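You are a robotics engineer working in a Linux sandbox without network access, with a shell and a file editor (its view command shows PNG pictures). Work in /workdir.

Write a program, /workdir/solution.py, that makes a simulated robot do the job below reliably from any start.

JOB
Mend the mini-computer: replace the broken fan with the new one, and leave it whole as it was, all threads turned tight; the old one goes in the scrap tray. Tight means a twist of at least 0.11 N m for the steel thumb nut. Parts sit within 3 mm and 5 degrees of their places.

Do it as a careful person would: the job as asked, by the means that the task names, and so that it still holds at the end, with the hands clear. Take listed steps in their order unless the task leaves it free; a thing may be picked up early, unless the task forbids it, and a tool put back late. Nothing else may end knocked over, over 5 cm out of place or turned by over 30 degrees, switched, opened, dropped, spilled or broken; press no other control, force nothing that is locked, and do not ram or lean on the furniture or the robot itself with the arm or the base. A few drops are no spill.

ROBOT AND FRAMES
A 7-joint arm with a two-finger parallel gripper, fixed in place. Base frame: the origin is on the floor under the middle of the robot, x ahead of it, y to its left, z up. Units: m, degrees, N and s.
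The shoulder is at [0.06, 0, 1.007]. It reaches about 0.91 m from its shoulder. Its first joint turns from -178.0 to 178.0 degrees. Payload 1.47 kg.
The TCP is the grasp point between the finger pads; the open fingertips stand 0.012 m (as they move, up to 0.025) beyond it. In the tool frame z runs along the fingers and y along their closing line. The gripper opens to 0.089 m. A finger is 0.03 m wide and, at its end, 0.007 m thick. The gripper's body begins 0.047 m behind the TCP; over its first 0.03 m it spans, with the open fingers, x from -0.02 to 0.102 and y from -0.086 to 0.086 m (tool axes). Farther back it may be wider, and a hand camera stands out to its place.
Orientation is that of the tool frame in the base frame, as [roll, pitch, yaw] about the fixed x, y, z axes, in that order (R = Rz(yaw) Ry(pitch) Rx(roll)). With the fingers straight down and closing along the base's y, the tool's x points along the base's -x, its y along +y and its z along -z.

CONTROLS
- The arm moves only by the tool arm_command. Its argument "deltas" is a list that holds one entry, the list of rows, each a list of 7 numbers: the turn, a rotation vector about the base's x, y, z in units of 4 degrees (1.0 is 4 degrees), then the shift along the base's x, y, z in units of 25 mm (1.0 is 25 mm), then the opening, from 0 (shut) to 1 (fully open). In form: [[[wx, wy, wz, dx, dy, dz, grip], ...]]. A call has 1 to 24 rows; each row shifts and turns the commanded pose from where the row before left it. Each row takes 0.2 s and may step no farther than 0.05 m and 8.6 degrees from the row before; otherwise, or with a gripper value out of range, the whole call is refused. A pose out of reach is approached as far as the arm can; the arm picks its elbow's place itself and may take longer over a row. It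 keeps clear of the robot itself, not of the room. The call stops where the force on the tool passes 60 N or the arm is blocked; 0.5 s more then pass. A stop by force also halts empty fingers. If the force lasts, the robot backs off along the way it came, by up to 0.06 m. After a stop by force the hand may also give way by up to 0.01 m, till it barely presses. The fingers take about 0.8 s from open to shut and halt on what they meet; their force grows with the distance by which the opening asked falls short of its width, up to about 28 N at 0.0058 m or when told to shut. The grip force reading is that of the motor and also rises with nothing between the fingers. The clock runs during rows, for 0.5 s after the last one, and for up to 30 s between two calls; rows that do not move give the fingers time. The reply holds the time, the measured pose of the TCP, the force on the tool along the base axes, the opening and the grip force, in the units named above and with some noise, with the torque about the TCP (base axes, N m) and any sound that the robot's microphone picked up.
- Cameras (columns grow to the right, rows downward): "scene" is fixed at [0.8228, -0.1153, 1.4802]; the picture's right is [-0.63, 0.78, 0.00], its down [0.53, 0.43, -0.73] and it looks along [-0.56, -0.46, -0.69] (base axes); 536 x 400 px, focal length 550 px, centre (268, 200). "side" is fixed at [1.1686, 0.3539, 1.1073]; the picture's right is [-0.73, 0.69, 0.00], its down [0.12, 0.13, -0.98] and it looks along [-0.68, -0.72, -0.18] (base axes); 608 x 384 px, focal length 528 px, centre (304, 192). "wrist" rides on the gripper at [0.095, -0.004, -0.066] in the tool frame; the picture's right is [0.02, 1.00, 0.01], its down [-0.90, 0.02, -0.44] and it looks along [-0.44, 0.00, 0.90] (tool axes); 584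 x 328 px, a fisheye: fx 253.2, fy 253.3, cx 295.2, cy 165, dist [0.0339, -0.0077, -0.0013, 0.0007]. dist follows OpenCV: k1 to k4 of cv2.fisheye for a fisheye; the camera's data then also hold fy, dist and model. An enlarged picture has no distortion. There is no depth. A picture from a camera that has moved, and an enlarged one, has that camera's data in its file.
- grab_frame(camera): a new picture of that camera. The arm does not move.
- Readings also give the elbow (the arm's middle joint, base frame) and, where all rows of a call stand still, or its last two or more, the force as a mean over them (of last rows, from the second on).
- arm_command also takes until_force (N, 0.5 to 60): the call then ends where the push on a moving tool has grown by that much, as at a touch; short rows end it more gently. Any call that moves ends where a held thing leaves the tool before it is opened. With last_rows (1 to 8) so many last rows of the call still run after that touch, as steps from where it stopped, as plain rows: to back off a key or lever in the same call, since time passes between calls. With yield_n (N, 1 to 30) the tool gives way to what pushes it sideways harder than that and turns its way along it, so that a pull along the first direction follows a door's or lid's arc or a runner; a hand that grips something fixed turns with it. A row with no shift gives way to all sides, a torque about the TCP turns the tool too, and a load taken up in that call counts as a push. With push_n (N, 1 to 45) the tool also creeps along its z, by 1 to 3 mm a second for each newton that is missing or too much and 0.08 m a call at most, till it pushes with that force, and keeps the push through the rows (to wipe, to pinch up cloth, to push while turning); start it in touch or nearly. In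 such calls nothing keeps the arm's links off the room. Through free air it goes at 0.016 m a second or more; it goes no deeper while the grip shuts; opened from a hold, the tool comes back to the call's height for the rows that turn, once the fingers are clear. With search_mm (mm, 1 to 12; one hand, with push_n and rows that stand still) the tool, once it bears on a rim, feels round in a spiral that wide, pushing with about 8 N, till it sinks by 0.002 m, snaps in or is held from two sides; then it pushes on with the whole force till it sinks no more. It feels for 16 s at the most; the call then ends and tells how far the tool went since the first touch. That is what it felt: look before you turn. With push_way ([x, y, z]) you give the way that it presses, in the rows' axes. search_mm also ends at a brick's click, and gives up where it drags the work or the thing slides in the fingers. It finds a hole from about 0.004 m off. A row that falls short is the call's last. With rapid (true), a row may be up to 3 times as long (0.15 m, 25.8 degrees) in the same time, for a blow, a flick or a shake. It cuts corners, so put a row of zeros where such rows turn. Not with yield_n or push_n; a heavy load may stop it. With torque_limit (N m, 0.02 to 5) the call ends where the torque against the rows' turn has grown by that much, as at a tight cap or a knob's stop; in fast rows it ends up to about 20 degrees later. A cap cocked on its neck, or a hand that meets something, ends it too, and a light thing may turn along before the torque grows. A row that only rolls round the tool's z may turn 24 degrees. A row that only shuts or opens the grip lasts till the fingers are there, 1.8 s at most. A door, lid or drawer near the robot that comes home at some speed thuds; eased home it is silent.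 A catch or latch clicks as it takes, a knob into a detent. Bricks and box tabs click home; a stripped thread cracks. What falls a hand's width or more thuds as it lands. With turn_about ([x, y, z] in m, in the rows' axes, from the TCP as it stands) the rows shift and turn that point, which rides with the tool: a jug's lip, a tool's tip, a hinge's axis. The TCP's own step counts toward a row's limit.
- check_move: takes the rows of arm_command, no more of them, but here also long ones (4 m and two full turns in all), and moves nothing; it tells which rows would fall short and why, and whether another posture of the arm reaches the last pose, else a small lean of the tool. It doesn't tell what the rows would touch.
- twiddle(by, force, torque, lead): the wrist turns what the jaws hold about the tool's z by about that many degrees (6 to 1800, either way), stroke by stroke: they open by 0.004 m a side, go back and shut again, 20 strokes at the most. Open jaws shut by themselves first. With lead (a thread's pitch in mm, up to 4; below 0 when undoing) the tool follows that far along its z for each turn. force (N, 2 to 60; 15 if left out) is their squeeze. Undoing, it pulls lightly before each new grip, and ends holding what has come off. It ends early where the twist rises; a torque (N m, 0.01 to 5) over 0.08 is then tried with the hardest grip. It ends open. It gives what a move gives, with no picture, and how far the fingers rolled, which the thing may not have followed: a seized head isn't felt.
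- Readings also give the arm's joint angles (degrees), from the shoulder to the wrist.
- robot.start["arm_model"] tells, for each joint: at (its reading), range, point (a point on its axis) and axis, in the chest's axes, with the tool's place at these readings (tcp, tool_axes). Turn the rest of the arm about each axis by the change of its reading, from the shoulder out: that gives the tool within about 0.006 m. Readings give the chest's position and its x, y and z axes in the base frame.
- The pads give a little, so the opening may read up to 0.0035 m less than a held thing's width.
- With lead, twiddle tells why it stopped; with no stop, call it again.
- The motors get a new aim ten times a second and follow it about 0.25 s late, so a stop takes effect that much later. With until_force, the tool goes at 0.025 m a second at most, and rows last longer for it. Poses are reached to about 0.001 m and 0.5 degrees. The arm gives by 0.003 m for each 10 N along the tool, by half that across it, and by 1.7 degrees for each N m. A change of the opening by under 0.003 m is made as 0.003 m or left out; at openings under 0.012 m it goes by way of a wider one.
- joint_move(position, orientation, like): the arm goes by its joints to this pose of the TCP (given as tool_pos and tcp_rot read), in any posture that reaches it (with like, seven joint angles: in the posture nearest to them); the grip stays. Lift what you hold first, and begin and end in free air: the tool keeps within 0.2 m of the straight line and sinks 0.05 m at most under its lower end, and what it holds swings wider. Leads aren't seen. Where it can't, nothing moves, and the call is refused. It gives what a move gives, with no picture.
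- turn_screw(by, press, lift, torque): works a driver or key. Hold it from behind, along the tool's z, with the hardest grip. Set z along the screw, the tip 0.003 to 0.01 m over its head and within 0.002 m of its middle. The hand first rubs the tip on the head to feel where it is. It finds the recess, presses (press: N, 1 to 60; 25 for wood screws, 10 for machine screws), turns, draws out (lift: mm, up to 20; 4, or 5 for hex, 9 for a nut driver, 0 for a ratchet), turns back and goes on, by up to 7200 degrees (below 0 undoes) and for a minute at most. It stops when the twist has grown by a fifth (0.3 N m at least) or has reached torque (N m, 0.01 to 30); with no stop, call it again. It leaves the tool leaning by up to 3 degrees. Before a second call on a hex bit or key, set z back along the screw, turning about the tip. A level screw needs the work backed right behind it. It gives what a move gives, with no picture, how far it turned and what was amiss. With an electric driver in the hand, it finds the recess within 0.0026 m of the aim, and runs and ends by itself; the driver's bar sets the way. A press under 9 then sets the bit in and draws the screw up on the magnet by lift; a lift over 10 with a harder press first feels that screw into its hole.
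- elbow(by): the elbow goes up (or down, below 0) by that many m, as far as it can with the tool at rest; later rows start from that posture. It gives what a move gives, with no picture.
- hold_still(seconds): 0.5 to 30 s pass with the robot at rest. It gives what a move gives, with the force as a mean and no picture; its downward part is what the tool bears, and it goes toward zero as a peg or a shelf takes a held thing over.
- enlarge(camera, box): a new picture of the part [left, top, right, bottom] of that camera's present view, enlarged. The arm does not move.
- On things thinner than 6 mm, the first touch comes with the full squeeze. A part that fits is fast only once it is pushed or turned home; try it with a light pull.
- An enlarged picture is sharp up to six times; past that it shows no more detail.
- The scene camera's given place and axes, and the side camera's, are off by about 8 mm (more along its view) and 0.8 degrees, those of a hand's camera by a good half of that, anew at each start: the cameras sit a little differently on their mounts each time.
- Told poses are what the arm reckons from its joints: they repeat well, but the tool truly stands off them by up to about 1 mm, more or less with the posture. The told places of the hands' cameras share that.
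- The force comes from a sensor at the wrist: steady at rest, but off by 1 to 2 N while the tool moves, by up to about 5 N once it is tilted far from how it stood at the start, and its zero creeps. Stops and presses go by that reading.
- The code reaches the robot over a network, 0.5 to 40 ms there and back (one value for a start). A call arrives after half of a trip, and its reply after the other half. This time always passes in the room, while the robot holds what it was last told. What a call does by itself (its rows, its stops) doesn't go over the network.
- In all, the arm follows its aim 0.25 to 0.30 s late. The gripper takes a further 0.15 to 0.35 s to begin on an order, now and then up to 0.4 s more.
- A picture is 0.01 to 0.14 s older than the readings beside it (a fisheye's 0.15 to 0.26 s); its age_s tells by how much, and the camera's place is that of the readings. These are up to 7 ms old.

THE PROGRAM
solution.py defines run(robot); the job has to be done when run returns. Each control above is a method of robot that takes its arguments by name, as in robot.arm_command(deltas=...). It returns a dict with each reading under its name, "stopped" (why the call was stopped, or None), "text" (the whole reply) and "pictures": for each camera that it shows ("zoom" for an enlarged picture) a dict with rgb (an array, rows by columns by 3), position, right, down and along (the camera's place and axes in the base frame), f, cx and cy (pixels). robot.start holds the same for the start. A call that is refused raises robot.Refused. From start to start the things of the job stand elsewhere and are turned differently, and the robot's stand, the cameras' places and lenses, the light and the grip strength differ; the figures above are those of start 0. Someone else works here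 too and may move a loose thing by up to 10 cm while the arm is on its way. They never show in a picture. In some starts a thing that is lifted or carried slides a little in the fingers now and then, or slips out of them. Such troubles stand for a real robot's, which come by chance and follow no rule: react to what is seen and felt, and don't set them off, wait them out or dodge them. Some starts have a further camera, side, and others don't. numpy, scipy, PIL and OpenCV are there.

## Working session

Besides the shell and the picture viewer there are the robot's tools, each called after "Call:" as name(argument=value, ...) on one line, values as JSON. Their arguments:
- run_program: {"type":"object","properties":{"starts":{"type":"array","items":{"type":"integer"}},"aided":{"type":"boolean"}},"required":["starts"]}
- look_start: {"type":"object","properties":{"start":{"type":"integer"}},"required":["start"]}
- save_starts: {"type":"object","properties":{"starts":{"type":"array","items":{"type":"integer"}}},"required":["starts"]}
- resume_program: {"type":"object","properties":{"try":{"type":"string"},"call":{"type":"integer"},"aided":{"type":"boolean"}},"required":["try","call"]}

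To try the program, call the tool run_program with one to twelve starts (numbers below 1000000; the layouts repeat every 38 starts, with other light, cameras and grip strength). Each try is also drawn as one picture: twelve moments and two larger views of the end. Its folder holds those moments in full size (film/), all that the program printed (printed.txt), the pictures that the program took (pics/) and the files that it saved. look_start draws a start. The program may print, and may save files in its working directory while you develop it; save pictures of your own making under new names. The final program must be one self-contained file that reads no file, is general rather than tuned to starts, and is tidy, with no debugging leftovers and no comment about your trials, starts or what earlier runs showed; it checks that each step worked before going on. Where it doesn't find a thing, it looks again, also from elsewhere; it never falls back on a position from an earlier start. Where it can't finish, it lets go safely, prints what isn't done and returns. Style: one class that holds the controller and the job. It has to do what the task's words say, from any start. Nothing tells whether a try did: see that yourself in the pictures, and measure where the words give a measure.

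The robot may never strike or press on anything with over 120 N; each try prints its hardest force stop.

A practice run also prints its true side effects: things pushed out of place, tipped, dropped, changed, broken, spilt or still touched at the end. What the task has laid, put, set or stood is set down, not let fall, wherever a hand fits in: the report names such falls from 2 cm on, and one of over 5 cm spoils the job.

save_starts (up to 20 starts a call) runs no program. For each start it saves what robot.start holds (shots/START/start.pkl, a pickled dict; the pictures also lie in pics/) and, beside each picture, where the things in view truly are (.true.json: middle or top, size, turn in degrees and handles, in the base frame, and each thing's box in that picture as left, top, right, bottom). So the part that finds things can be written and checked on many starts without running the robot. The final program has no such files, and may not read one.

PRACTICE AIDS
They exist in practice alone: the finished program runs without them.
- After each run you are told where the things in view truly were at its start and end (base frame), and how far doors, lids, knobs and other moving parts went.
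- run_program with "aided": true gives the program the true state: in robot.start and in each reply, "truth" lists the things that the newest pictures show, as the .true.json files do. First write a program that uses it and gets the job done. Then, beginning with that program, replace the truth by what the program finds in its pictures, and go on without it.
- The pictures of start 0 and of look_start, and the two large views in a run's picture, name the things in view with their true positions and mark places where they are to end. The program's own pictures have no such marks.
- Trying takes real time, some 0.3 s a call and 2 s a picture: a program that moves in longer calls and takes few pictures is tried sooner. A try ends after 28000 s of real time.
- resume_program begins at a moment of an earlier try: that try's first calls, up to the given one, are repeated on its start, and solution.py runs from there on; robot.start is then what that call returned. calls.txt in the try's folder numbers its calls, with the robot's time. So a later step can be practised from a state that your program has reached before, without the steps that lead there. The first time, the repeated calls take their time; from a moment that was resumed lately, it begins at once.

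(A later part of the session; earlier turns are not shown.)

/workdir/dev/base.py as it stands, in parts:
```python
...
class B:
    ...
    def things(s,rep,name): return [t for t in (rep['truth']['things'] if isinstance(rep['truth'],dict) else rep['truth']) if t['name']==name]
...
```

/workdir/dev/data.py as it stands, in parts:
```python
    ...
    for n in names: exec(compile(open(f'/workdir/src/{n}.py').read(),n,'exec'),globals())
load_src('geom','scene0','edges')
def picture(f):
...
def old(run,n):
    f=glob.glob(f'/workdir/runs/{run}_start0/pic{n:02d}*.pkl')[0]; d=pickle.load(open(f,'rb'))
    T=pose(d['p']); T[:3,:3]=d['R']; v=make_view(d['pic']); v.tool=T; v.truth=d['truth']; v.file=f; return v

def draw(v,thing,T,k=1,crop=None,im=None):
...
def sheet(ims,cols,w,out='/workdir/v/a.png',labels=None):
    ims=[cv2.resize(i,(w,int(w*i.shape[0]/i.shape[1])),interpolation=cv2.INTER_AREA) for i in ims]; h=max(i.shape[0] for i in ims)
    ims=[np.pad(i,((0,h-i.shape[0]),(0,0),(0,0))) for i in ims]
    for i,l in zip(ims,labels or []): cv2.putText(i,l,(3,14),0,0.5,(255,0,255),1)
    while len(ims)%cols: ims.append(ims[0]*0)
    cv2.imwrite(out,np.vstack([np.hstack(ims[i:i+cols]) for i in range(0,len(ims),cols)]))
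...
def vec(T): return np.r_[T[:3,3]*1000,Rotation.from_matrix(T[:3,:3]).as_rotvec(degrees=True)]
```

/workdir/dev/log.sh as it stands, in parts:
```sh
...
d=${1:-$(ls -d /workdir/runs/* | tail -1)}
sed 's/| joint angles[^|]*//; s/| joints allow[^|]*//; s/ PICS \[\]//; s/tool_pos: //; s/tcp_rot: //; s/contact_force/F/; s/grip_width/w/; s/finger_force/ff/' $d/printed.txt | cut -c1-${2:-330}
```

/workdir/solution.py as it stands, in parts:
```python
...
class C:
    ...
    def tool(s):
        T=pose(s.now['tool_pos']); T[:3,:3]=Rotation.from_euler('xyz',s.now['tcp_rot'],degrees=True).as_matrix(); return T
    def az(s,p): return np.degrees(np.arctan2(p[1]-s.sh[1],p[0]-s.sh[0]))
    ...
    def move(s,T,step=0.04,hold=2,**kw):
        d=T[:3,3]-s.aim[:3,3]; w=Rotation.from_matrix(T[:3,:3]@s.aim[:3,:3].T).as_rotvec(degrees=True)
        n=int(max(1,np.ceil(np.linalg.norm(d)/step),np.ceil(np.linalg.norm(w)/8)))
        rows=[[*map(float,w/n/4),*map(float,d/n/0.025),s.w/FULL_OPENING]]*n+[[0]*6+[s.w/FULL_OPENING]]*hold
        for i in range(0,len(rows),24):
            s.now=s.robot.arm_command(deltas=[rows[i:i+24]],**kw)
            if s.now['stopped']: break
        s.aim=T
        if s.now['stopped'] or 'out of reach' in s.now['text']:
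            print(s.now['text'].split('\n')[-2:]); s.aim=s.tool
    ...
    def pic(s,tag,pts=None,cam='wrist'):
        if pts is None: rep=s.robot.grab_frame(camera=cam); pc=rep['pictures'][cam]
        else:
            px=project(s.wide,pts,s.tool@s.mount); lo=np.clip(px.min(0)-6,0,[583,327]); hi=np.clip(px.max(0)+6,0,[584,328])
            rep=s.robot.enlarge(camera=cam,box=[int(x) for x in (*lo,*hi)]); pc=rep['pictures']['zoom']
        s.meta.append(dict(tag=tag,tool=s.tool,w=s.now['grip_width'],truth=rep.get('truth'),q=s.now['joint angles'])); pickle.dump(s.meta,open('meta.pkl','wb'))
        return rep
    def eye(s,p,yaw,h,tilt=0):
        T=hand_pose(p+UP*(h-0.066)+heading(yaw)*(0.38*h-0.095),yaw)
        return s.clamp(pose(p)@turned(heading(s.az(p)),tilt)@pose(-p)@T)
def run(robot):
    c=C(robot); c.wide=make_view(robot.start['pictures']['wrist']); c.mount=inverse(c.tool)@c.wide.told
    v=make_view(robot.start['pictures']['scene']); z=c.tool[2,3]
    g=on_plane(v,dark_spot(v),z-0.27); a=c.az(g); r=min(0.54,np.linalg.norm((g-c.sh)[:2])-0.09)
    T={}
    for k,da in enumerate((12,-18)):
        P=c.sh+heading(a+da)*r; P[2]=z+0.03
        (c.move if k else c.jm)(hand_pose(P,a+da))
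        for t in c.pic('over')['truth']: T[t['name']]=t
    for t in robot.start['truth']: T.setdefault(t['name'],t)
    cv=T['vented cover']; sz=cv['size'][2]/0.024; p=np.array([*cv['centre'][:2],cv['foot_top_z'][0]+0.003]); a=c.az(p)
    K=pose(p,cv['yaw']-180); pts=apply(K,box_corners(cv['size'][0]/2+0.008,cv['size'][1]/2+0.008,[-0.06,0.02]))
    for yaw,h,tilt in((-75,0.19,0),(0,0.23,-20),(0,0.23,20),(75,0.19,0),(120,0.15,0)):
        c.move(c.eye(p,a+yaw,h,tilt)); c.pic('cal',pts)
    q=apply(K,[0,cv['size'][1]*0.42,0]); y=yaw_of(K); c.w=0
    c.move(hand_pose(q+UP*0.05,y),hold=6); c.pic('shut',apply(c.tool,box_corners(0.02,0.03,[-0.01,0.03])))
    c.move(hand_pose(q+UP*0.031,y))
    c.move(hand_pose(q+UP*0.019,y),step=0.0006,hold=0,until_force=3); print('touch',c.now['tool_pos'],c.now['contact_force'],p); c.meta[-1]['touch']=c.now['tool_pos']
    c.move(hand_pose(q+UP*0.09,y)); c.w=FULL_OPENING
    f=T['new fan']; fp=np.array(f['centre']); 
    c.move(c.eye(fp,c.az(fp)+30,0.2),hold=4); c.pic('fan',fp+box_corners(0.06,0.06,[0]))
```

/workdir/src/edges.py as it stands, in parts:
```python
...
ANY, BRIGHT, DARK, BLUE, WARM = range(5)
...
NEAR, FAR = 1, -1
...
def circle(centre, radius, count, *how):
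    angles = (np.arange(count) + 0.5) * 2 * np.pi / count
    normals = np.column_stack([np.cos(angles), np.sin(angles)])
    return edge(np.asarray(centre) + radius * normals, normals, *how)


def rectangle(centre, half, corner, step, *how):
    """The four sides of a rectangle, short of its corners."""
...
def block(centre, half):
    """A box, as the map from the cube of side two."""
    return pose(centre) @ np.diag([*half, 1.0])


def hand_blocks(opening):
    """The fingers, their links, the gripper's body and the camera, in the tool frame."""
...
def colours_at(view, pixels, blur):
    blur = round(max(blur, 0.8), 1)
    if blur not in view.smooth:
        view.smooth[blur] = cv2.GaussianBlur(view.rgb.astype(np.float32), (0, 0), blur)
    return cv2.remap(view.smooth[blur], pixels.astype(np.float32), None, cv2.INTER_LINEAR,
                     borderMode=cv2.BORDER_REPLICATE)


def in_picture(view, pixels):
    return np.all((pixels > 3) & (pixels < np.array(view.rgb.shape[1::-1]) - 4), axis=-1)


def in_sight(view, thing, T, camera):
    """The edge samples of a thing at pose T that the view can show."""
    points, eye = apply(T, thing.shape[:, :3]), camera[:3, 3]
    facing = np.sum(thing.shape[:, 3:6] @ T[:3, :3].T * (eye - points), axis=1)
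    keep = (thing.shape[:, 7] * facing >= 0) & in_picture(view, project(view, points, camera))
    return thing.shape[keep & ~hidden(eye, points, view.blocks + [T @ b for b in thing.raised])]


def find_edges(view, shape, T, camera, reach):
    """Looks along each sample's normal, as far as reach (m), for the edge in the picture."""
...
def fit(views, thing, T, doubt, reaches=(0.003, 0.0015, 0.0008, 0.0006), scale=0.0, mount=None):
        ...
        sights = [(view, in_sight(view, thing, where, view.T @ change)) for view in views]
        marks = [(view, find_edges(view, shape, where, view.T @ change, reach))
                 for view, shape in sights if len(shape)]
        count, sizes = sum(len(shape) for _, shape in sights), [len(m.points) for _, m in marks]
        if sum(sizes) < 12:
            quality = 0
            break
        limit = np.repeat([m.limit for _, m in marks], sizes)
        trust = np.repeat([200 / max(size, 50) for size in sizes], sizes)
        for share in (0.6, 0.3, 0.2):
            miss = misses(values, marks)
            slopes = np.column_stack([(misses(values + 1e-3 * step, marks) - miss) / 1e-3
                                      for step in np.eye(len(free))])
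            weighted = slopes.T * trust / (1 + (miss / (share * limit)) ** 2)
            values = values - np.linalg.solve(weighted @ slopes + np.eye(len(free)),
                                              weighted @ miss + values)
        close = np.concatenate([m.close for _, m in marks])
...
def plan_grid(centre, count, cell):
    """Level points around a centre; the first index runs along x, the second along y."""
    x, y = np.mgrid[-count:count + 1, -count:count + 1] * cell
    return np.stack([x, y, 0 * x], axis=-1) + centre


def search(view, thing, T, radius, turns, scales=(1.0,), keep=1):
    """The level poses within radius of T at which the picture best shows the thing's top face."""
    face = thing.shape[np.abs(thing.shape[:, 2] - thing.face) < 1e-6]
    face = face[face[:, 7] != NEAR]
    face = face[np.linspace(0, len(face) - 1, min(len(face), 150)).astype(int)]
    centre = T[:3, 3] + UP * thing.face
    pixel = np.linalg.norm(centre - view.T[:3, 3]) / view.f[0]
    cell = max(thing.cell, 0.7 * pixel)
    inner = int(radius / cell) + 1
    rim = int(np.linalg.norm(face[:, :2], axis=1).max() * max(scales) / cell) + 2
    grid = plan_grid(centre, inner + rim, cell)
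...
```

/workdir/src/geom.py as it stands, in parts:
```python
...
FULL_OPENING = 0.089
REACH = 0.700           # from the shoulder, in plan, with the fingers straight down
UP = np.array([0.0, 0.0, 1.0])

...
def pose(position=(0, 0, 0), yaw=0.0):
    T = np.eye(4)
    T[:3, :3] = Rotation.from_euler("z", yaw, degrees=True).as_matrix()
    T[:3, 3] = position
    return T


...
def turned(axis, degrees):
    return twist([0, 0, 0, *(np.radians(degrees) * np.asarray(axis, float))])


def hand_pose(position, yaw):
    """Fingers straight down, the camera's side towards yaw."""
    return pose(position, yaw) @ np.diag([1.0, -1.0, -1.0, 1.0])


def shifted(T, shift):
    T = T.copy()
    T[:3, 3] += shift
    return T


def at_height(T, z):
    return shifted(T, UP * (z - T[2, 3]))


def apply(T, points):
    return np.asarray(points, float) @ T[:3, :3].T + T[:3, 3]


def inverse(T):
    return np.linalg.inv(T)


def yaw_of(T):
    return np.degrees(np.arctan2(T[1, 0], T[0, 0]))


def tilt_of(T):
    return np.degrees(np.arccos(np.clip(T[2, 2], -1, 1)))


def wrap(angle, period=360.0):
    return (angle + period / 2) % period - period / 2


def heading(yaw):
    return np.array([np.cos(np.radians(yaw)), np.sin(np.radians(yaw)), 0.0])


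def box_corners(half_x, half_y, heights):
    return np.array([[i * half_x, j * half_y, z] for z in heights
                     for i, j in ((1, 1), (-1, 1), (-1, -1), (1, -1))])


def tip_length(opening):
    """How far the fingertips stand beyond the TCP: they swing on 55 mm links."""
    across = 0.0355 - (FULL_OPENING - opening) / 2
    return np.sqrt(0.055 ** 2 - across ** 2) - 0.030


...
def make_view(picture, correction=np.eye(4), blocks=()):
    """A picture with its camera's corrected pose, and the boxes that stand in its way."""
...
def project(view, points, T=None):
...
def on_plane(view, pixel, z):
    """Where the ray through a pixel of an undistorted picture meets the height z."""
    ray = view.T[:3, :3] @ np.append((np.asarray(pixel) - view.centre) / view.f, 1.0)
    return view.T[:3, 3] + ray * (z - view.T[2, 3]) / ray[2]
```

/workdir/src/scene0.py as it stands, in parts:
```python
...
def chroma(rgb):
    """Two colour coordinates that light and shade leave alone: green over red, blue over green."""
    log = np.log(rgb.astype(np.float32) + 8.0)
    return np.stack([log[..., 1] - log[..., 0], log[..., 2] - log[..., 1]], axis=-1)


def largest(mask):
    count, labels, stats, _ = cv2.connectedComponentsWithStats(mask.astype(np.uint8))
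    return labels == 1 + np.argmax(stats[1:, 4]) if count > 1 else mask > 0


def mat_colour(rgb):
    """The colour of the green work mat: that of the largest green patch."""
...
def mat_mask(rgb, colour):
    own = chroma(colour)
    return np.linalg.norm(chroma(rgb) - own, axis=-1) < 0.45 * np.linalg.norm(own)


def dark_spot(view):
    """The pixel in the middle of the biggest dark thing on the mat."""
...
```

View /workdir/v/a.png

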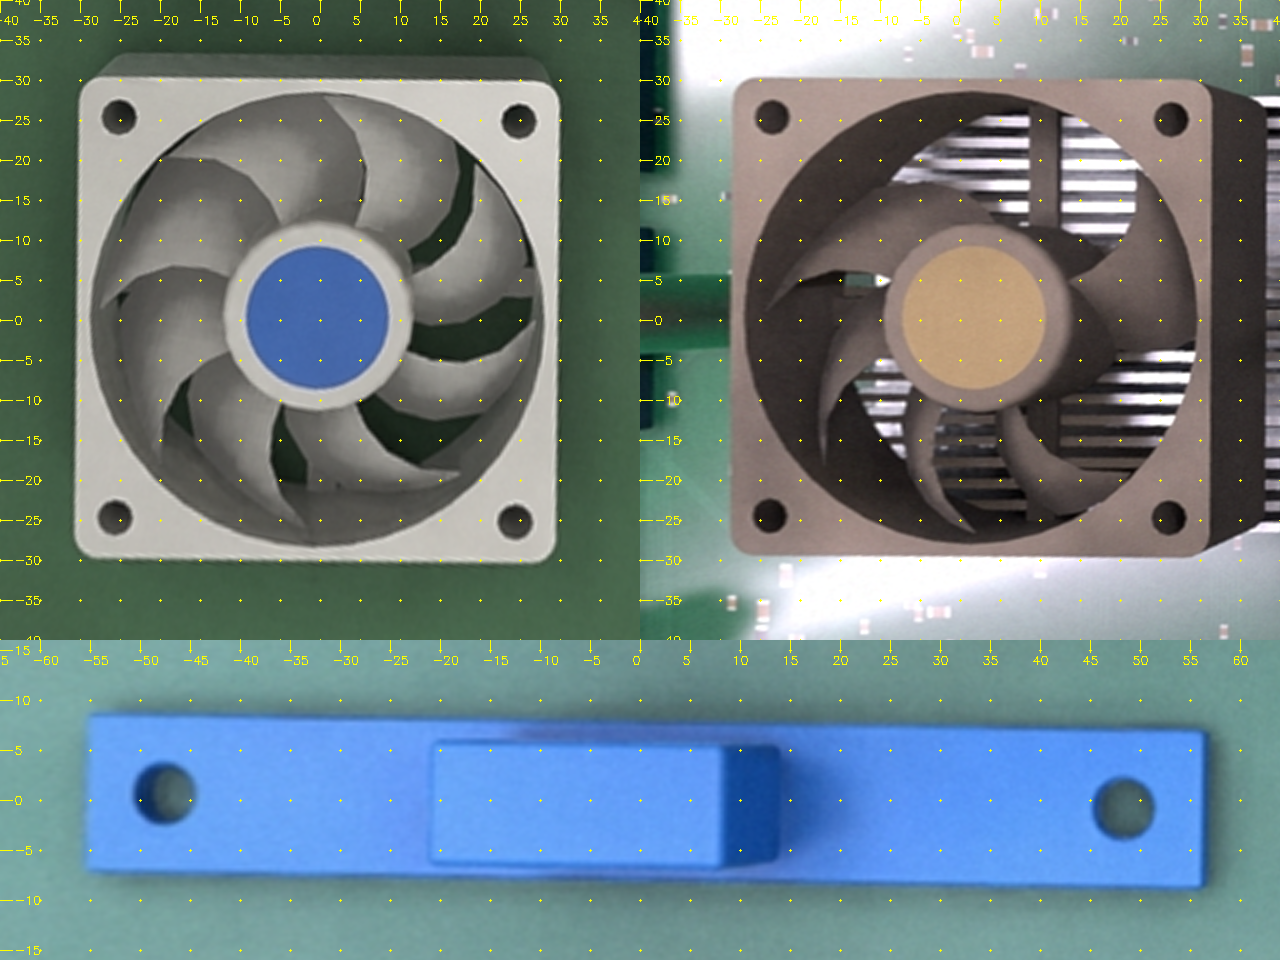

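```bash
cd /workdir && cat > src/things.py <<'E'


# ---------------------------------------------------------------- the things of the job
# Sizes are given in mm for a computer of standard size; s and h scale them in plan and in
# height. A thing's frame lies in the middle of its underside, with x along its length.

CASE, COVER, FAN, CLAMP = (np.array(half) for half in ((90, 75), (90, 75), (30, 30), (56, 8)))
RIM, PLATE, FAN_SEAT, FAN_HEIGHT, STUD_TIP, NUT_HEIGHT = 55, 3, 22, 15, 63.3, 19
STUDS = np.array([[74.5, 59.5], [-74.5, -59.5]])


def make_thing(name, s, h, edges, face, half, top, period, raised=(), cell=1.0, grip=(0, 0)):
    """grip: how wide the thing is between the fingers, and how high their tips then stand."""
    mm = np.array([s, s, h]) / 1000
    shape = np.vstack(edges)
    shape[:, :3] *= mm
    shape[:, 8] /= 1000
    raised = [np.diag([*mm, 1]) @ box for box in raised]
    body = np.diag([*mm, 1]) @ block((0, 0, face / 2), (*half, face / 2))
    return SimpleNamespace(
        name=name, shape=shape, face=face * mm[2], half=np.array(half) * mm[0], top=top * mm[2],
        period=period, raised=raised, blocks=raised + [body], cell=cell / 1000,
        width=grip[0] * mm[0], tips=grip[1] * mm[2], T=None)


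def make_cover(s, h, slots=True):
    edges = [rectangle((0, 0), COVER, 2, 5, PLATE, ANY, FAR),
             rectangle((0, 0), COVER, 2, 10, PLATE, BRIGHT, NEAR)]
    if slots:
        edges += [rectangle((6.4 * i, 29.75 * j), (1.45, 12.75), 1, 8, PLATE, DARK)
                  for i in range(-8, 9) for j in (1, -1)]
    return make_thing("cover", s, h, edges, PLATE, COVER, 24, 180, [block((0, 0, 13), (29, 6, 12))],
                      cell=1.2 if slots else 2.5, grip=(10, 6.5))


def make_case(s, h):
    inner = rectangle((0, 0), CASE - 1.8, 4, 6, RIM - 1.2, ANY, FAR, 1.2)
    inner[:, 3:5] *= -1
    edges = [rectangle((0, 0), CASE - 1.2, 4, 4, RIM - 1.2, WARM, FAR, 1.2), inner]
    studs = [block((x, y, RIM), (3, 3, STUD_TIP - RIM)) for x, y in STUDS]
    return make_thing("case", s, h, edges, RIM - 1.2, CASE, STUD_TIP, 180, studs, cell=1.5)


def make_fan(name, s, h, hub):
    edges = [rectangle((0, 0), FAN, 4, 3, FAN_HEIGHT, ANY, FAR),
             rectangle((0, 0), FAN, 4, 3, FAN_HEIGHT, BRIGHT, NEAR),
             circle((0, 0), 28.3, 48, FAN_HEIGHT, DARK), circle((0, 0), 9, 48, FAN_HEIGHT, hub)]
    edges += [circle(corner[:2], 2.15, 8, FAN_HEIGHT, DARK) for corner in box_corners(25, 25, [0])]
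    return make_thing(name, s, h, edges, FAN_HEIGHT, FAN, FAN_HEIGHT, 90, grip=(60, 3.5))


def make_clamp(s, h):
    edges = [rectangle((0, 0), CLAMP, 1, 2, PLATE, BLUE, FAR),
             rectangle((0, 0), CLAMP, 1, 2, 0, BLUE, NEAR)]
    for x in (48, -48):
        hole = np.vstack([circle((x, 0), 3.1, 20, PLATE, ANY, FAR),
                          circle((x, 0), 3.1, 20, PLATE, BRIGHT, NEAR)])
        hole[:, 3:5] *= -1
        edges.append(hole)
    return make_thing("clamp", s, h, edges, PLATE, CLAMP, 15.5, 180,
                      [block((0, 0, 9), (14, 6, 6.5))], grip=(12, 5))


def make_nut(s, h):
    edges = [circle((0, 0), 7.8, 66, NUT_HEIGHT, BRIGHT)]
    return make_thing("nut", s, h, edges, NUT_HEIGHT, (8.5, 8.5), NUT_HEIGHT, 0,
                      cell=0.6, grip=(16.7, 6.5))


def make_stud(s, h):
    """The tip of a stud, in the frame of a nut that is screwed home on it."""
    tip = STUD_TIP - RIM - PLATE
    return make_thing("stud", s, h, [circle((0, 0), 1.3, 32, tip, ANY)], tip, (2, 2), tip, 0,
                      cell=0.25)
E
sed -i "s/load_src('geom','scene0','edges')/load_src('geom','scene0','edges','things')/" dev/data.py
cat >> dev/data.py <<'E'
def resid(v,thing,T,reach=0.0008):
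    "rows of shape + residual in mm (at the point's depth) along the picture's normal"
    sh=in_sight(v,thing,T,v.T); m=find_edges(v,sh,T,v.T,reach); P=apply(T,m.points)
    r=-np.sum((project(v,P)-m.pixels)*m.across,1)*((P-v.T[:3,3])@v.T[:3,2])/v.f[0]*1000
    idx={tuple(p):i for i,p in enumerate(sh[:,:3])}
    return sh[[idx[tuple(p)] for p in m.points]],r
E
cat > /tmp/a.py <<'E'
exec(open('/workdir/dev/data.py').read())
M=pickle.load(open('/tmp/M.pkl','rb')); ims=[]; lab=[]
def tr(v,name): return [t for t in v.truth if t['name']==name][0]
s,h=M[0][2],0.96
def test(v,name,th,doubt=np.array([.005,.005,.002,.3,.3,5])):
    f=tr(v,name); T=pose([*f['centre'][:2],f['foot_top_z'][0]+0.001],f['yaw']-180)
    c=search(v,th,shifted(T,[.005,-.007,0]),0.02,np.arange(-9,10,3))[0]; r=fit([v],th,c.T,doubt)
    print(name,v.file[-20:],'score %.2f q %.2f seen %.2f'%(c.score,r.quality,r.seen),vec(inverse(T)@r.T),r.T[:3,3]*1000,round(yaw_of(r.T),2))
    ims.append(draw(v,th,r.T,2,1.15)); return r
for run,n,names in (('006',5,'Kc'),('007',2,'Kc'),('007',6,'Ko'),('008',2,'Kn'),('007',3,'c'),('007',4,'o')):
    v=old(run,n); v.T=v.T@M[0][0]
    for k in names:
        name,th={'K':('mini computer',make_case(s,h)),'c':('blue fan clamp',make_clamp(s,h)),'o':('broken fan',make_fan('o',s,h,WARM)),'n':('new fan',make_fan('n',s,h,BLUE))}[k]
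        r=test(v,name,th)
        if k=='K':
            sh,e=resid(v,th,r.T,.0015)
            for a in ((1,0),(0,1),(-1,0),(0,-1)):
              for cue in (ANY,WARM):
                m=(sh[:,3:5]@a>.9)&(sh[:,6]==cue)
                if m.sum(): print('     ',a,cue,m.sum(),np.percentile(e[m],[20,50,80]))
sheet([ims[i] for i in (0,1,2,3,5,7)],3,600)
E
python /tmp/a.py
```

```text
mini computer 006_start0/pic05.pkl score 0.89 q 0.85 seen 0.55 [ 1.73  0.3   0.67 -0.1   0.07 -0.62] [ 359.74 -539.25  726.67] -18.62
      (0, 1) 4 42 [-0.08 -0.    0.04]
      (-1, 0) 0 23 [-0.34 -0.04  0.09]
      (-1, 0) 4 27 [-0.03  0.01  0.05]
      (0, -1) 4 42 [-0.02 -0.01  0.01]
blue fan clamp 006_start0/pic05.pkl score 0.95 q 0.84 seen 0.50 [ 0.56 -0.01 -0.85  0.    0.01 -0.6 ] [ 377.53 -545.19  760.15] -18.6
mini computer 007_start0/pic02.pkl score 0.76 q 0.72 seen 0.55 [ 1.4   0.23  0.38  0.11  0.27 -0.31] [ 358.4  -538.22  726.38] -18.31
      (0, 1) 4 42 [-0.29 -0.    0.04]
      (-1, 0) 0 23 [-0.28 -0.01  0.04]
      (-1, 0) 4 14 [-0.    0.04  0.25]
      (0, -1) 4 40 [-0.02 -0.    0.01]
blue fan clamp 007_start0/pic02.pkl score 0.88 q 0.59 seen 0.50 [ 0.39 -0.03 -0.65 -0.01 -0.26  0.14] [ 377.36 -545.15  819.35] -17.86
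mini computer 007_start0/pic06.pkl score 0.70 q 0.59 seen 0.55 [-0.76  1.25 -0.14  0.12  1.29 -0.32] [ 356.67 -536.58  725.86] -18.31
      (0, 1) 4 34 [-0.31 -0.05  0.03]
      (-1, 0) 0 23 [-0.14 -0.03  0.03]
      (-1, 0) 4 25 [0.06 0.08 1.24]
      (0, -1) 4 31 [-0.34 -0.12  0.11]
broken fan 007_start0/pic06.pkl score 0.79 q 0.72 seen 0.74 [ 0.63  0.02  0.2   0.29  0.01 -0.68] [ 376.6  -544.17  815.2 ] -18.68
mini computer 008_start0/pic02.pkl score 0.71 q 0.72 seen 0.54 [ 1.57  0.08  0.49 -0.1   0.22 -0.29] [ 358.51 -538.41  726.49] -18.29
      (0, 1) 4 36 [-0.03 -0.    0.01]
      (-1, 0) 0 23 [-0.11 -0.01  0.06]
      (-1, 0) 4 19 [-0.01  0.01  0.04]
      (0, -1) 4 27 [-0.02 -0.01  0.01]
new fan 008_start0/pic02.pkl score 0.97 q 0.78 seen 0.74 [-0.9  -0.21 -0.29  0.15 -0.34 -0.84] [ 376.92 -545.07  812.71] 162.16
blue fan clamp 007_start0/pic03.pkl score 0.99 q 0.93 seen 0.50 [-0.55 -0.13 -1.49 -0.13  0.39 -0.9 ] [ 190.43 -429.96  724.51] -17.9
broken fan 007_start0/pic04.pkl score 0.77 q 0.76 seen 0.74 [ 1.28  0.27 -0.25 -0.02  0.18 -0.3 ] [ 377.3  -544.14  746.75] -18.3
```

View /workdir/v/a.png

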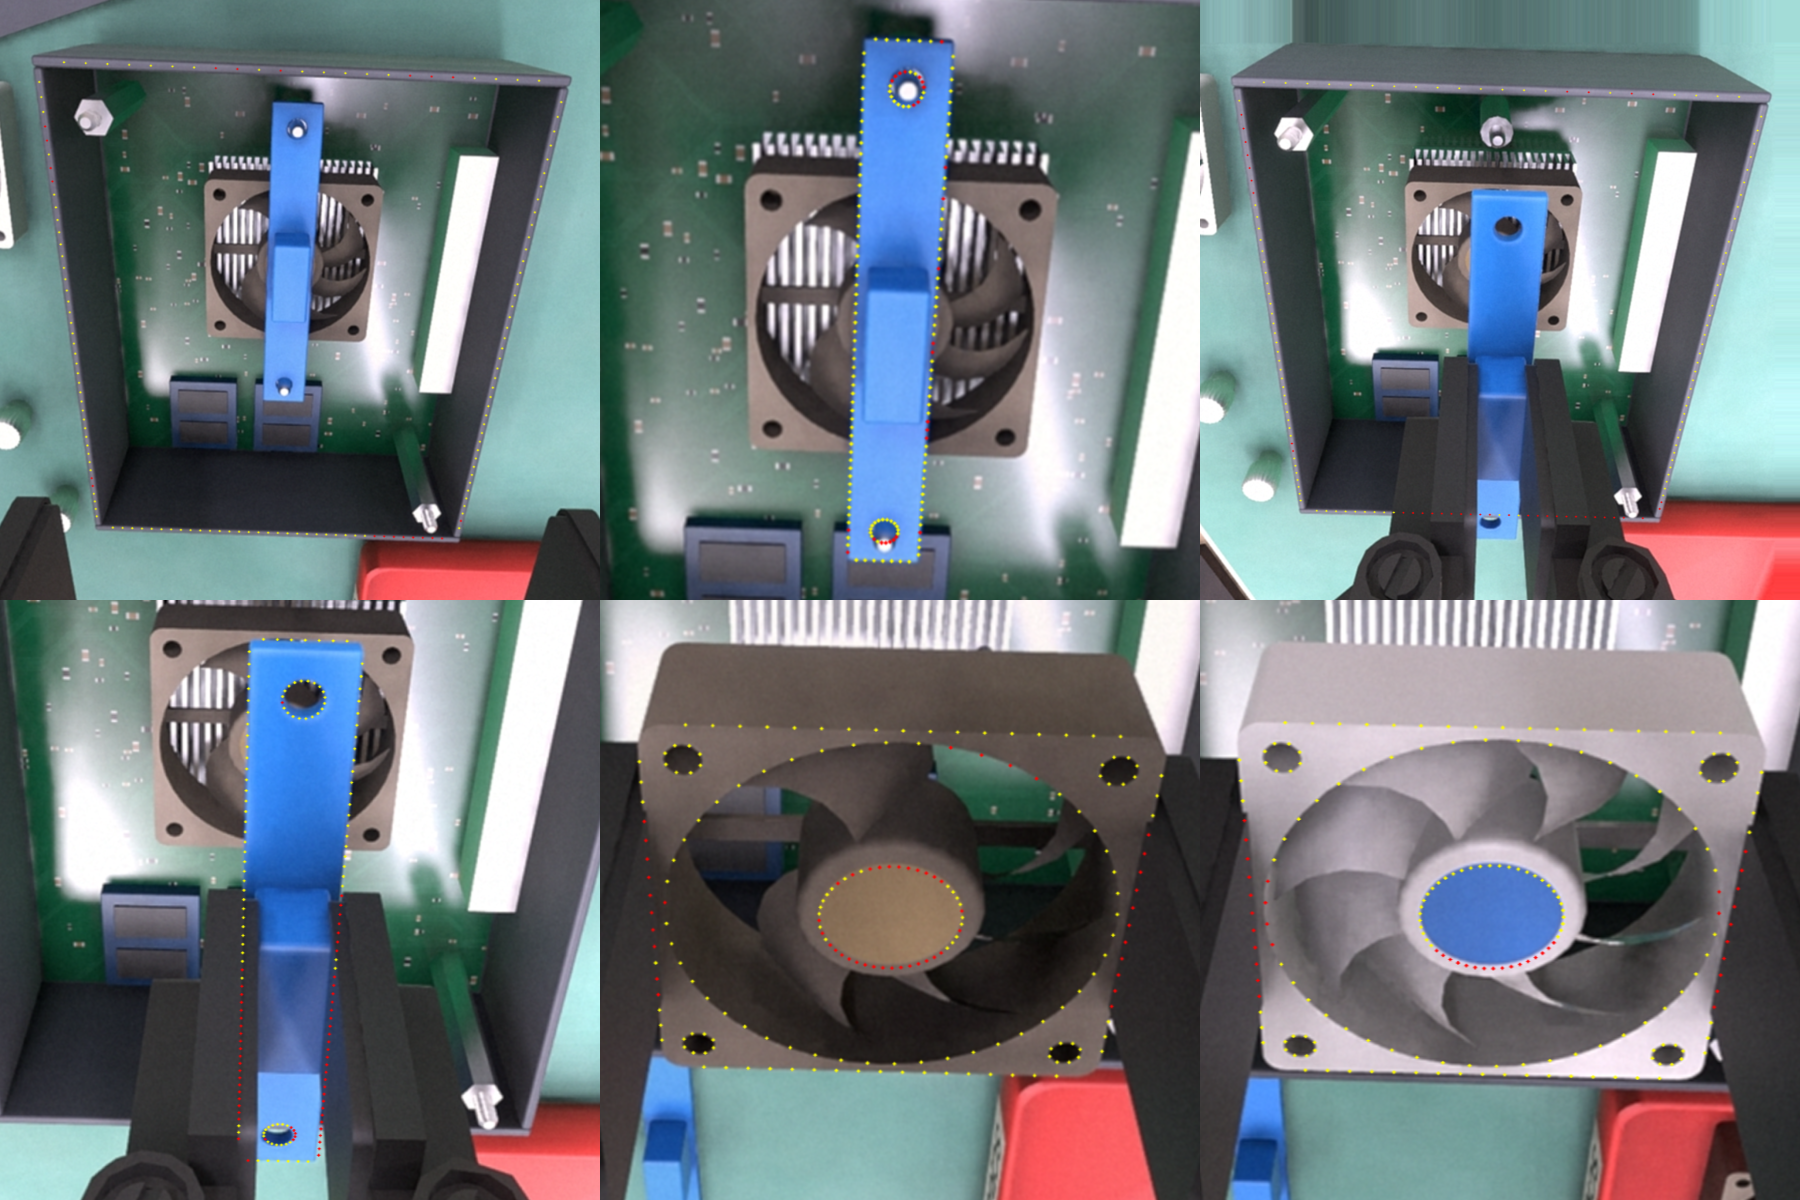

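```bash
cd /workdir
cat > /tmp/a.py <<'E'
exec(open('/workdir/dev/data.py').read())
np.set_printoptions(precision=4)
st=pickle.load(open('shots/0/start.pkl','rb')); am=st['arm_model']; print(am.keys(), st['chest position'])
for j in am['joints']: print(j)
print(am['tcp'],am['tool_axes'])
sh=np.array([.06,0,1.007])
for s in range(38):
    T={}
    for f in glob.glob(f'shots/{s}/pics/*.true.json'):
        d=json.load(open(f)); d=d['things'] if isinstance(d,dict) else d
        for t in d: T[t['name']]=t
    c=T['vented cover']; k=c['size'][0]/.18; K=pose(c['centre'],c['yaw']-180); p=apply(K,[.022*k,0,0])-sh; r=np.hypot(*p[:2]); q=K[:3,3]-sh
    if max(r,np.hypot(*q[:2]))>0.66: print(s,'handle %.3f seat %.3f angle %.0f z %.3f'%(np.hypot(*q[:2]),r,wrap(yaw_of(K)-np.degrees(np.arctan2(p[1],p[0]))),c['centre'][2]))
E
python /tmp/a.py
```

```text
dict_keys(['at', 'range', 'point', 'axis', 'slides', 'tcp', 'tool_axes']) [0.0001, -0.0, 1.007]Traceback (most recent call last):
  File "/tmp/a.py", line 4, in <module>
    for j in am['joints']: print(j)
             ~~^^^^^^^^^^
KeyError: 'joints'
```

```bash
cd /workdir && sed -i "s/^for j in am\['joints'\]: print(j)/for j in zip(am['at'],am['range'],am['point'],am['axis']): print(j)/" /tmp/a.py && python /tmp/a.py
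```

```text
dict_keys(['at', 'range', 'point', 'axis', 'slides', 'tcp', 'tool_axes']) [0.0001, -0.0, 1.007]
(-45.3, [-175.0, 175.0], [0.06, 0.0, 0.0], [0.0, 0.0, 1.0])
(-29.07, [-116.0, 118.0], [0.06, 0.0, 0.0], [0.7108, 0.7033, 0.0])
(5.36, [-175.0, 175.0], [-0.0401, 0.1012, 0.2561], [-0.3417, 0.3454, 0.874])
(143.41, [-3.0, 181.0], [-0.0045, 0.0722, 0.2815], [0.6503, 0.7583, -0.0454])
(2.87, [-175.0, 175.0], [0.2544, -0.1541, 0.2103], [0.6788, -0.6069, -0.4135])
(65.58, [-95.0, 178.0], [0.2544, -0.1541, 0.2103], [0.6665, 0.7455, 0.0001])
(138.21, [-175.0, 175.0], [0.3111, -0.2048, 0.1133], [0.0001, 0.0001, -1.0])
[0.3111, -0.2048, -0.0365] [[-1.0, 0.0001, -0.0001], [0.0001, 1.0, 0.0001], [0.0001, 0.0001, -1.0]]
2 handle 0.670 seat 0.680 angle 60 z 0.753
7 handle 0.675 seat 0.691 angle 40 z 0.737
16 handle 0.707 seat 0.714 angle 68 z 0.755
17 handle 0.683 seat 0.701 angle 41 z 0.788
22 handle 0.676 seat 0.687 angle 59 z 0.807
25 handle 0.663 seat 0.677 angle 54 z 0.846
26 handle 0.677 seat 0.692 angle 46 z 0.794
27 handle 0.654 seat 0.669 angle 49 z 0.829
31 handle 0.705 seat 0.706 angle 88 z 0.730
37 handle 0.713 seat 0.719 angle 70 z 0.731
```

```bash
cd /workdir && python - <<'E'
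s=open('src/things.py').read()
s=s.replace('''def make_fan(name, s, h, hub):''','''def make_fan(name, s, h, label):''')
s=s.replace("circle((0, 0), 28.3, 48, FAN_HEIGHT, DARK), circle((0, 0), 9, 48, FAN_HEIGHT, hub)]","circle((0, 0), 28.3, 48, FAN_HEIGHT, DARK),\n             circle((0, 0), 9, 48, FAN_HEIGHT - 0.4, label)]")
s+='''

def make_tray(s):
    edges = [rectangle((0, 0), (62, 62), 12, 3, 23, WARM, FAR, 1.0)]
    return make_thing("scrap tray", s, 1, edges, 23, (62, 62), 28, 90,
                      [block((0, 0, 14), (55, 55, 14))][:0], cell=2.0)
'''
s=s.replace(''',
                      [block((0, 0, 14), (55, 55, 14))][:0], cell=2.0)''',', cell=2.0)')
open('src/things.py','w').write(s)
s=open('src/edges.py').read()
s=s.replace("np.abs(thing.shape[:, 2] - thing.face) < 1e-6]","np.abs(thing.shape[:, 2] - thing.face) < 0.001]")
s=s.replace("200 / max(size, 50)","60 / max(size, 50)")
open('src/edges.py','w').write(s)
s=open('src/geom.py').read()
s=s.replace("REACH = 0.700           # from the shoulder, in plan, with the fingers straight down\n","")
s=s.replace('''def wrap(angle''','''def rotation_between(A, B):
    """The rotation vector (degrees, base axes) that turns pose A into pose B."""
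    return Rotation.from_matrix(B[:3, :3] @ A[:3, :3].T).as_rotvec(degrees=True)


def wrap(angle''')
s=s.replace('''def hand_pose(position, yaw):
    """Fingers straight down, the camera's side towards yaw."""
    return pose(position, yaw) @ np.diag([1.0, -1.0, -1.0, 1.0])''','''def hand_pose(position, yaw, lean=0.0):
    """Fingers down, the camera's side towards yaw; lean swings the fingertips that way too."""
    return pose(position, yaw) @ turned((0, -1, 0), lean) @ np.diag([1.0, -1.0, -1.0, 1.0])''')
open('src/geom.py','w').write(s)
E
cat > src/job.py <<'E'


# ---------------------------------------------------------------- the controller and the job

RESTING = np.array([0.005, 0.005, 0.0005, 0, 0, 5])         # how far a pose may be off, for fit()
UNKNOWN = np.array([0.005, 0.005, 0.005, 5, 5, 5])
GRIPPED = np.array([0.004, 0.0005, 0.002, 0.3, 3, 0.5])
MOUNT = np.array([0.005, 0.005, 0.005, 0.5, 0.5, 0.5])
SURE = 0.6                  # the share of a thing's edges that has to be found
MAP_CELL, MAP_COUNT = 0.004, 130
LEAD = 0.00075 / 360        # a nut's travel for each degree
TIGHT = 0.11                # N m
TRIAL_SHIFTS = np.array([[0, 0], [0, 0], [1, 0], [-1, 0], [0, 1], [0, -1]]) * 0.0008


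class FanJob:
    """A step that is disturbed raises InterruptedError, and is then begun anew."""

    def __init__(self, robot):
        self.robot, self.now = robot, robot.start
        self.aim, self.opening = self.tool, FULL_OPENING
        joints = np.array(self.now["arm_model"]["point"]) + self.now["chest position"]
        self.shoulder, self.wrist = joints[1], apply(inverse(self.tool), joints[5])
        self.arm_length = np.linalg.norm(np.diff(joints[[1, 3, 5]], axis=0), axis=1).sum()
        self.wide = make_view(self.now["pictures"]["wrist"])
        self.mount, self.correction = inverse(self.tool) @ self.wide.T, np.eye(4)
        self.held = self.in_hand = self.table = self.plan = None
        self.things = []

    # ------------------------------------------------------------ moving

    @property
    def tool(self):
        T = pose(self.now["tool_pos"])
        T[:3, :3] = Rotation.from_euler("xyz", self.now["tcp_rot"], degrees=True).as_matrix()
        return T

    @property
    def force(self):
        return np.array(self.now.get("mean force", self.now["contact_force"]))

    def bearing(self, point):
        return np.degrees(np.arctan2(point[1] - self.shoulder[1], point[0] - self.shoulder[0]))

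    def roll(self, T):
        """How far the hand is turned from facing away from the robot."""
        return wrap(yaw_of(T) - self.bearing(T[:3, 3]))

    def stretch(self, T):
        """How far a pose of the tool lies beyond the arm's easy reach."""
        x, y, z = apply(inverse(T), self.shoulder)
        span = np.hypot(np.hypot(x, y) - np.hypot(*self.wrist[:2]), z - self.wrist[2])
        return max(0.0, span - self.arm_length + 0.025)

    def within_reach(self, T):
        return shifted(T, -1.2 * self.stretch(T) * heading(self.bearing(T[:3, 3])))

    def follow(self, poses, **options):
        """One row for each pose. Tells whether a limit among the options ended the move."""
        for first in range(0, len(poses), 24):
            part = poses[first:first + 24]
            rows = [[*(rotation_between(a, b) / 4), *((b - a)[:3, 3] / 0.025),
                     self.opening / FULL_OPENING] for a, b in zip([self.aim] + part, part)]
            self.now = self.robot.arm_command(deltas=[np.round(rows, 7).tolist()], **options)
            self.aim, stop = part[-1], self.now["stopped"]
            if stop and "until_force" in options and "asked" in stop:
                self.aim = at_height(self.aim, self.tool[2, 3])
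                return True
            if stop or "out of reach" in self.now["text"]:
                self.aim = self.tool
                if stop and "torque_limit" in options and ("torque" in stop or "twist" in stop):
                    return True
                raise InterruptedError(stop or "a pose is out of reach")
        return False

    def move(self, T, step=0.035, hold=0, **options):
        """Along a straight line; the hand turns by the way that keeps its camera off the robot."""
        ends = self.aim, T
        yaws = [self.bearing(end[:3, 3]) + self.roll(end) for end in ends]
        leans = [pose(yaw=-yaw) @ shifted(end, -end[:3, 3]) for yaw, end in zip(yaws, ends)]
        tilt, swing, shift = rotation_between(*leans), yaws[1] - yaws[0], (T - self.aim)[:3, 3]
        count = int(max(np.linalg.norm(shift) / step, (np.linalg.norm(tilt) + abs(swing)) / 8)) + 1
        poses = [pose(self.aim[:3, 3] + k * shift, yaws[0] + k * swing) @ turned(tilt, k) @ leans[0]
                 for k in np.arange(1, count + 1) / count]
        return self.follow(poses + poses[-1:] * hold, **options)

    def rise(self, by, **options):
        return self.move(shifted(self.aim, UP * by), **options)

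    def settle(self, T, **options):
        """Goes to T and works off what the joints' friction leaves."""
        self.move(T, hold=2, **options)
        for _ in range(4):
            miss, turn = (self.tool - T)[:3, 3], rotation_between(T, self.tool)
            if np.linalg.norm(miss * [1, 1, 0.4]) < 0.0003 and np.linalg.norm(turn) < 0.25:
                break
            self.aim = pose(T[:3, 3] + 0.6 * miss) @ turned(turn, 0.6) @ shifted(T, -T[:3, 3])
            self.move(T, hold=2)

    def lower(self, z, force=3.0, step=0.001):
        """Sinks to the height z or until the tool bears on something; tells whether it does."""
        while True:
            before = self.tool[2, 3]
            if not self.move(at_height(self.aim, z), step=step, until_force=force):
                return False
            if before - self.tool[2, 3] < 0.0005:
                return True

    def set_opening(self, opening):
        opening = min(opening, FULL_OPENING)
        if opening != self.opening:
            self.opening = opening
            self.follow([self.aim] * 3)

    # ------------------------------------------------------------ keeping clear

    def cells(self, points):
        index = np.rint((points[..., :2] - self.plan[0, 0, :2]) / MAP_CELL).astype(np.int32)
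        return np.clip(index, 0, 2 * MAP_COUNT)

    def heights(self, margin, without=None):
        """A map of how high the known things stand over the table."""
        heights = np.zeros(self.plan.shape[:2], np.float32)
        boxes = [apply(thing.T @ box, box_corners(1, 1, [-1, 1])) for thing in self.things
                 if thing.T is not None and thing is not self.held and thing is not without
                 for box in thing.blocks]
        for corners in sorted(boxes, key=lambda corners: corners[:, 2].max()):
            outline = cv2.convexHull(np.ascontiguousarray(self.cells(corners)[:, ::-1]))
            cv2.fillConvexPoly(heights, outline, float(corners[:, 2].max() - self.table))
        size = 2 * round(margin / MAP_CELL) + 1
        return cv2.dilate(heights, cv2.getStructuringElement(cv2.MORPH_ELLIPSE, (size, size)))

    def hull(self, opening):
        """Points all over the hand and what it holds, in the tool frame."""
        boxes = hand_blocks(opening) + [block((0.065, 0, -0.07), (0.042, 0.028, 0.023))]
        if self.held:
            boxes.append(self.in_hand @ self.held.blocks[-1])
        cube = np.mgrid[-1:1:9j, -1:1:9j, -1:1:2j].reshape(3, -1).T
        return np.vstack([apply(box, cube) for box in boxes])

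    def sunk(self, T, hull, heights):
        """How much higher the tool has to be than at T for the hull to clear the map."""
        points = apply(T, hull)
        i, j = self.cells(points).T
        return np.max(self.table + heights[i, j] - points[:, 2])

    def travel(self, T):
        """Goes to T, or as near over it as is clear, above everything on the way."""
        hull, heights = self.hull(self.now["grip_width"]), self.heights(0.016)
        yaws = [self.bearing(end[:3, 3]) + self.roll(end) for end in (self.aim, T)]
        level = -np.inf
        for k in np.linspace(0, 1, 40):
            frame = pose((1 - k) * self.aim[:3, 3] + k * T[:3, 3], (1 - k) * yaws[0] + k * yaws[1])
            for yaw, end in zip(yaws, (self.aim, T)):
                between = frame @ inverse(pose(end[:3, 3], yaw)) @ end
                level = max(level, between[2, 3] + self.sunk(between, hull, heights) + 0.012)
        step = 0.02 if self.held else 0.035
        if self.aim[2, 3] < level - 0.002:
            self.move(at_height(self.aim, level), step)
        if T[2, 3] < level:
            self.move(at_height(T, level), step)
        self.move(shifted(T, UP * max(0.0, self.sunk(T, hull, heights) + 0.012)), step, hold=2)

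    # ------------------------------------------------------------ looking

    def look(self, points=None):
        """A picture from the hand at rest, enlarged to the points if there are any."""
        for _ in range(5):
            before = self.tool
            self.now = self.robot.hold_still(seconds=0.5)
            if np.allclose(self.tool[:3, 3], before[:3, 3], atol=0.00021) and \
                    np.linalg.norm(rotation_between(before, self.tool)) < 0.18:
                break
        if points is None:
            picture = self.robot.grab_frame(camera="wrist")["pictures"]["wrist"]
        else:
            pixels = project(self.wide, points, self.tool @ self.mount)
            height, middle = self.wide.rgb.shape[0], self.wide.centre[0]
            first, last = np.array([middle - 210, 0]), np.array([middle + 210, height])
            low = np.clip(pixels.min(axis=0), first, last - 80)
            high = np.clip(pixels.max(axis=0), low + 80, last)
            box = [int(value) for value in (*low, *high)]
            picture = self.robot.enlarge(camera="wrist", box=box)["pictures"]["zoom"]
        view = make_view(picture, self.correction)
        view.tool = view.T @ inverse(self.mount)
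        view.blocks = [view.tool @ box for box in hand_blocks(self.now["grip_width"])]
        return view

    def bird_pose(self, point, height):
        """The tool's pose for a look straight down on a point."""
        camera = hand_pose(point + UP * height, self.bearing(point) - 90)
        return self.within_reach(camera @ inverse(self.mount))

    def look_at(self, thing):
        """A picture of a thing from where the open hand is about to take it."""
        self.set_opening(FULL_OPENING)
        above = apply(thing.T, (0, 0, thing.face)) + UP * (0.05 + thing.half[0] / 2)
        yaw = yaw_of(self.grasp(thing) if thing.width else thing.T)
        if abs(self.roll(pose(above, yaw))) > 135:
            yaw = self.bearing(above)
        self.travel(self.within_reach(hand_pose(above, yaw)))
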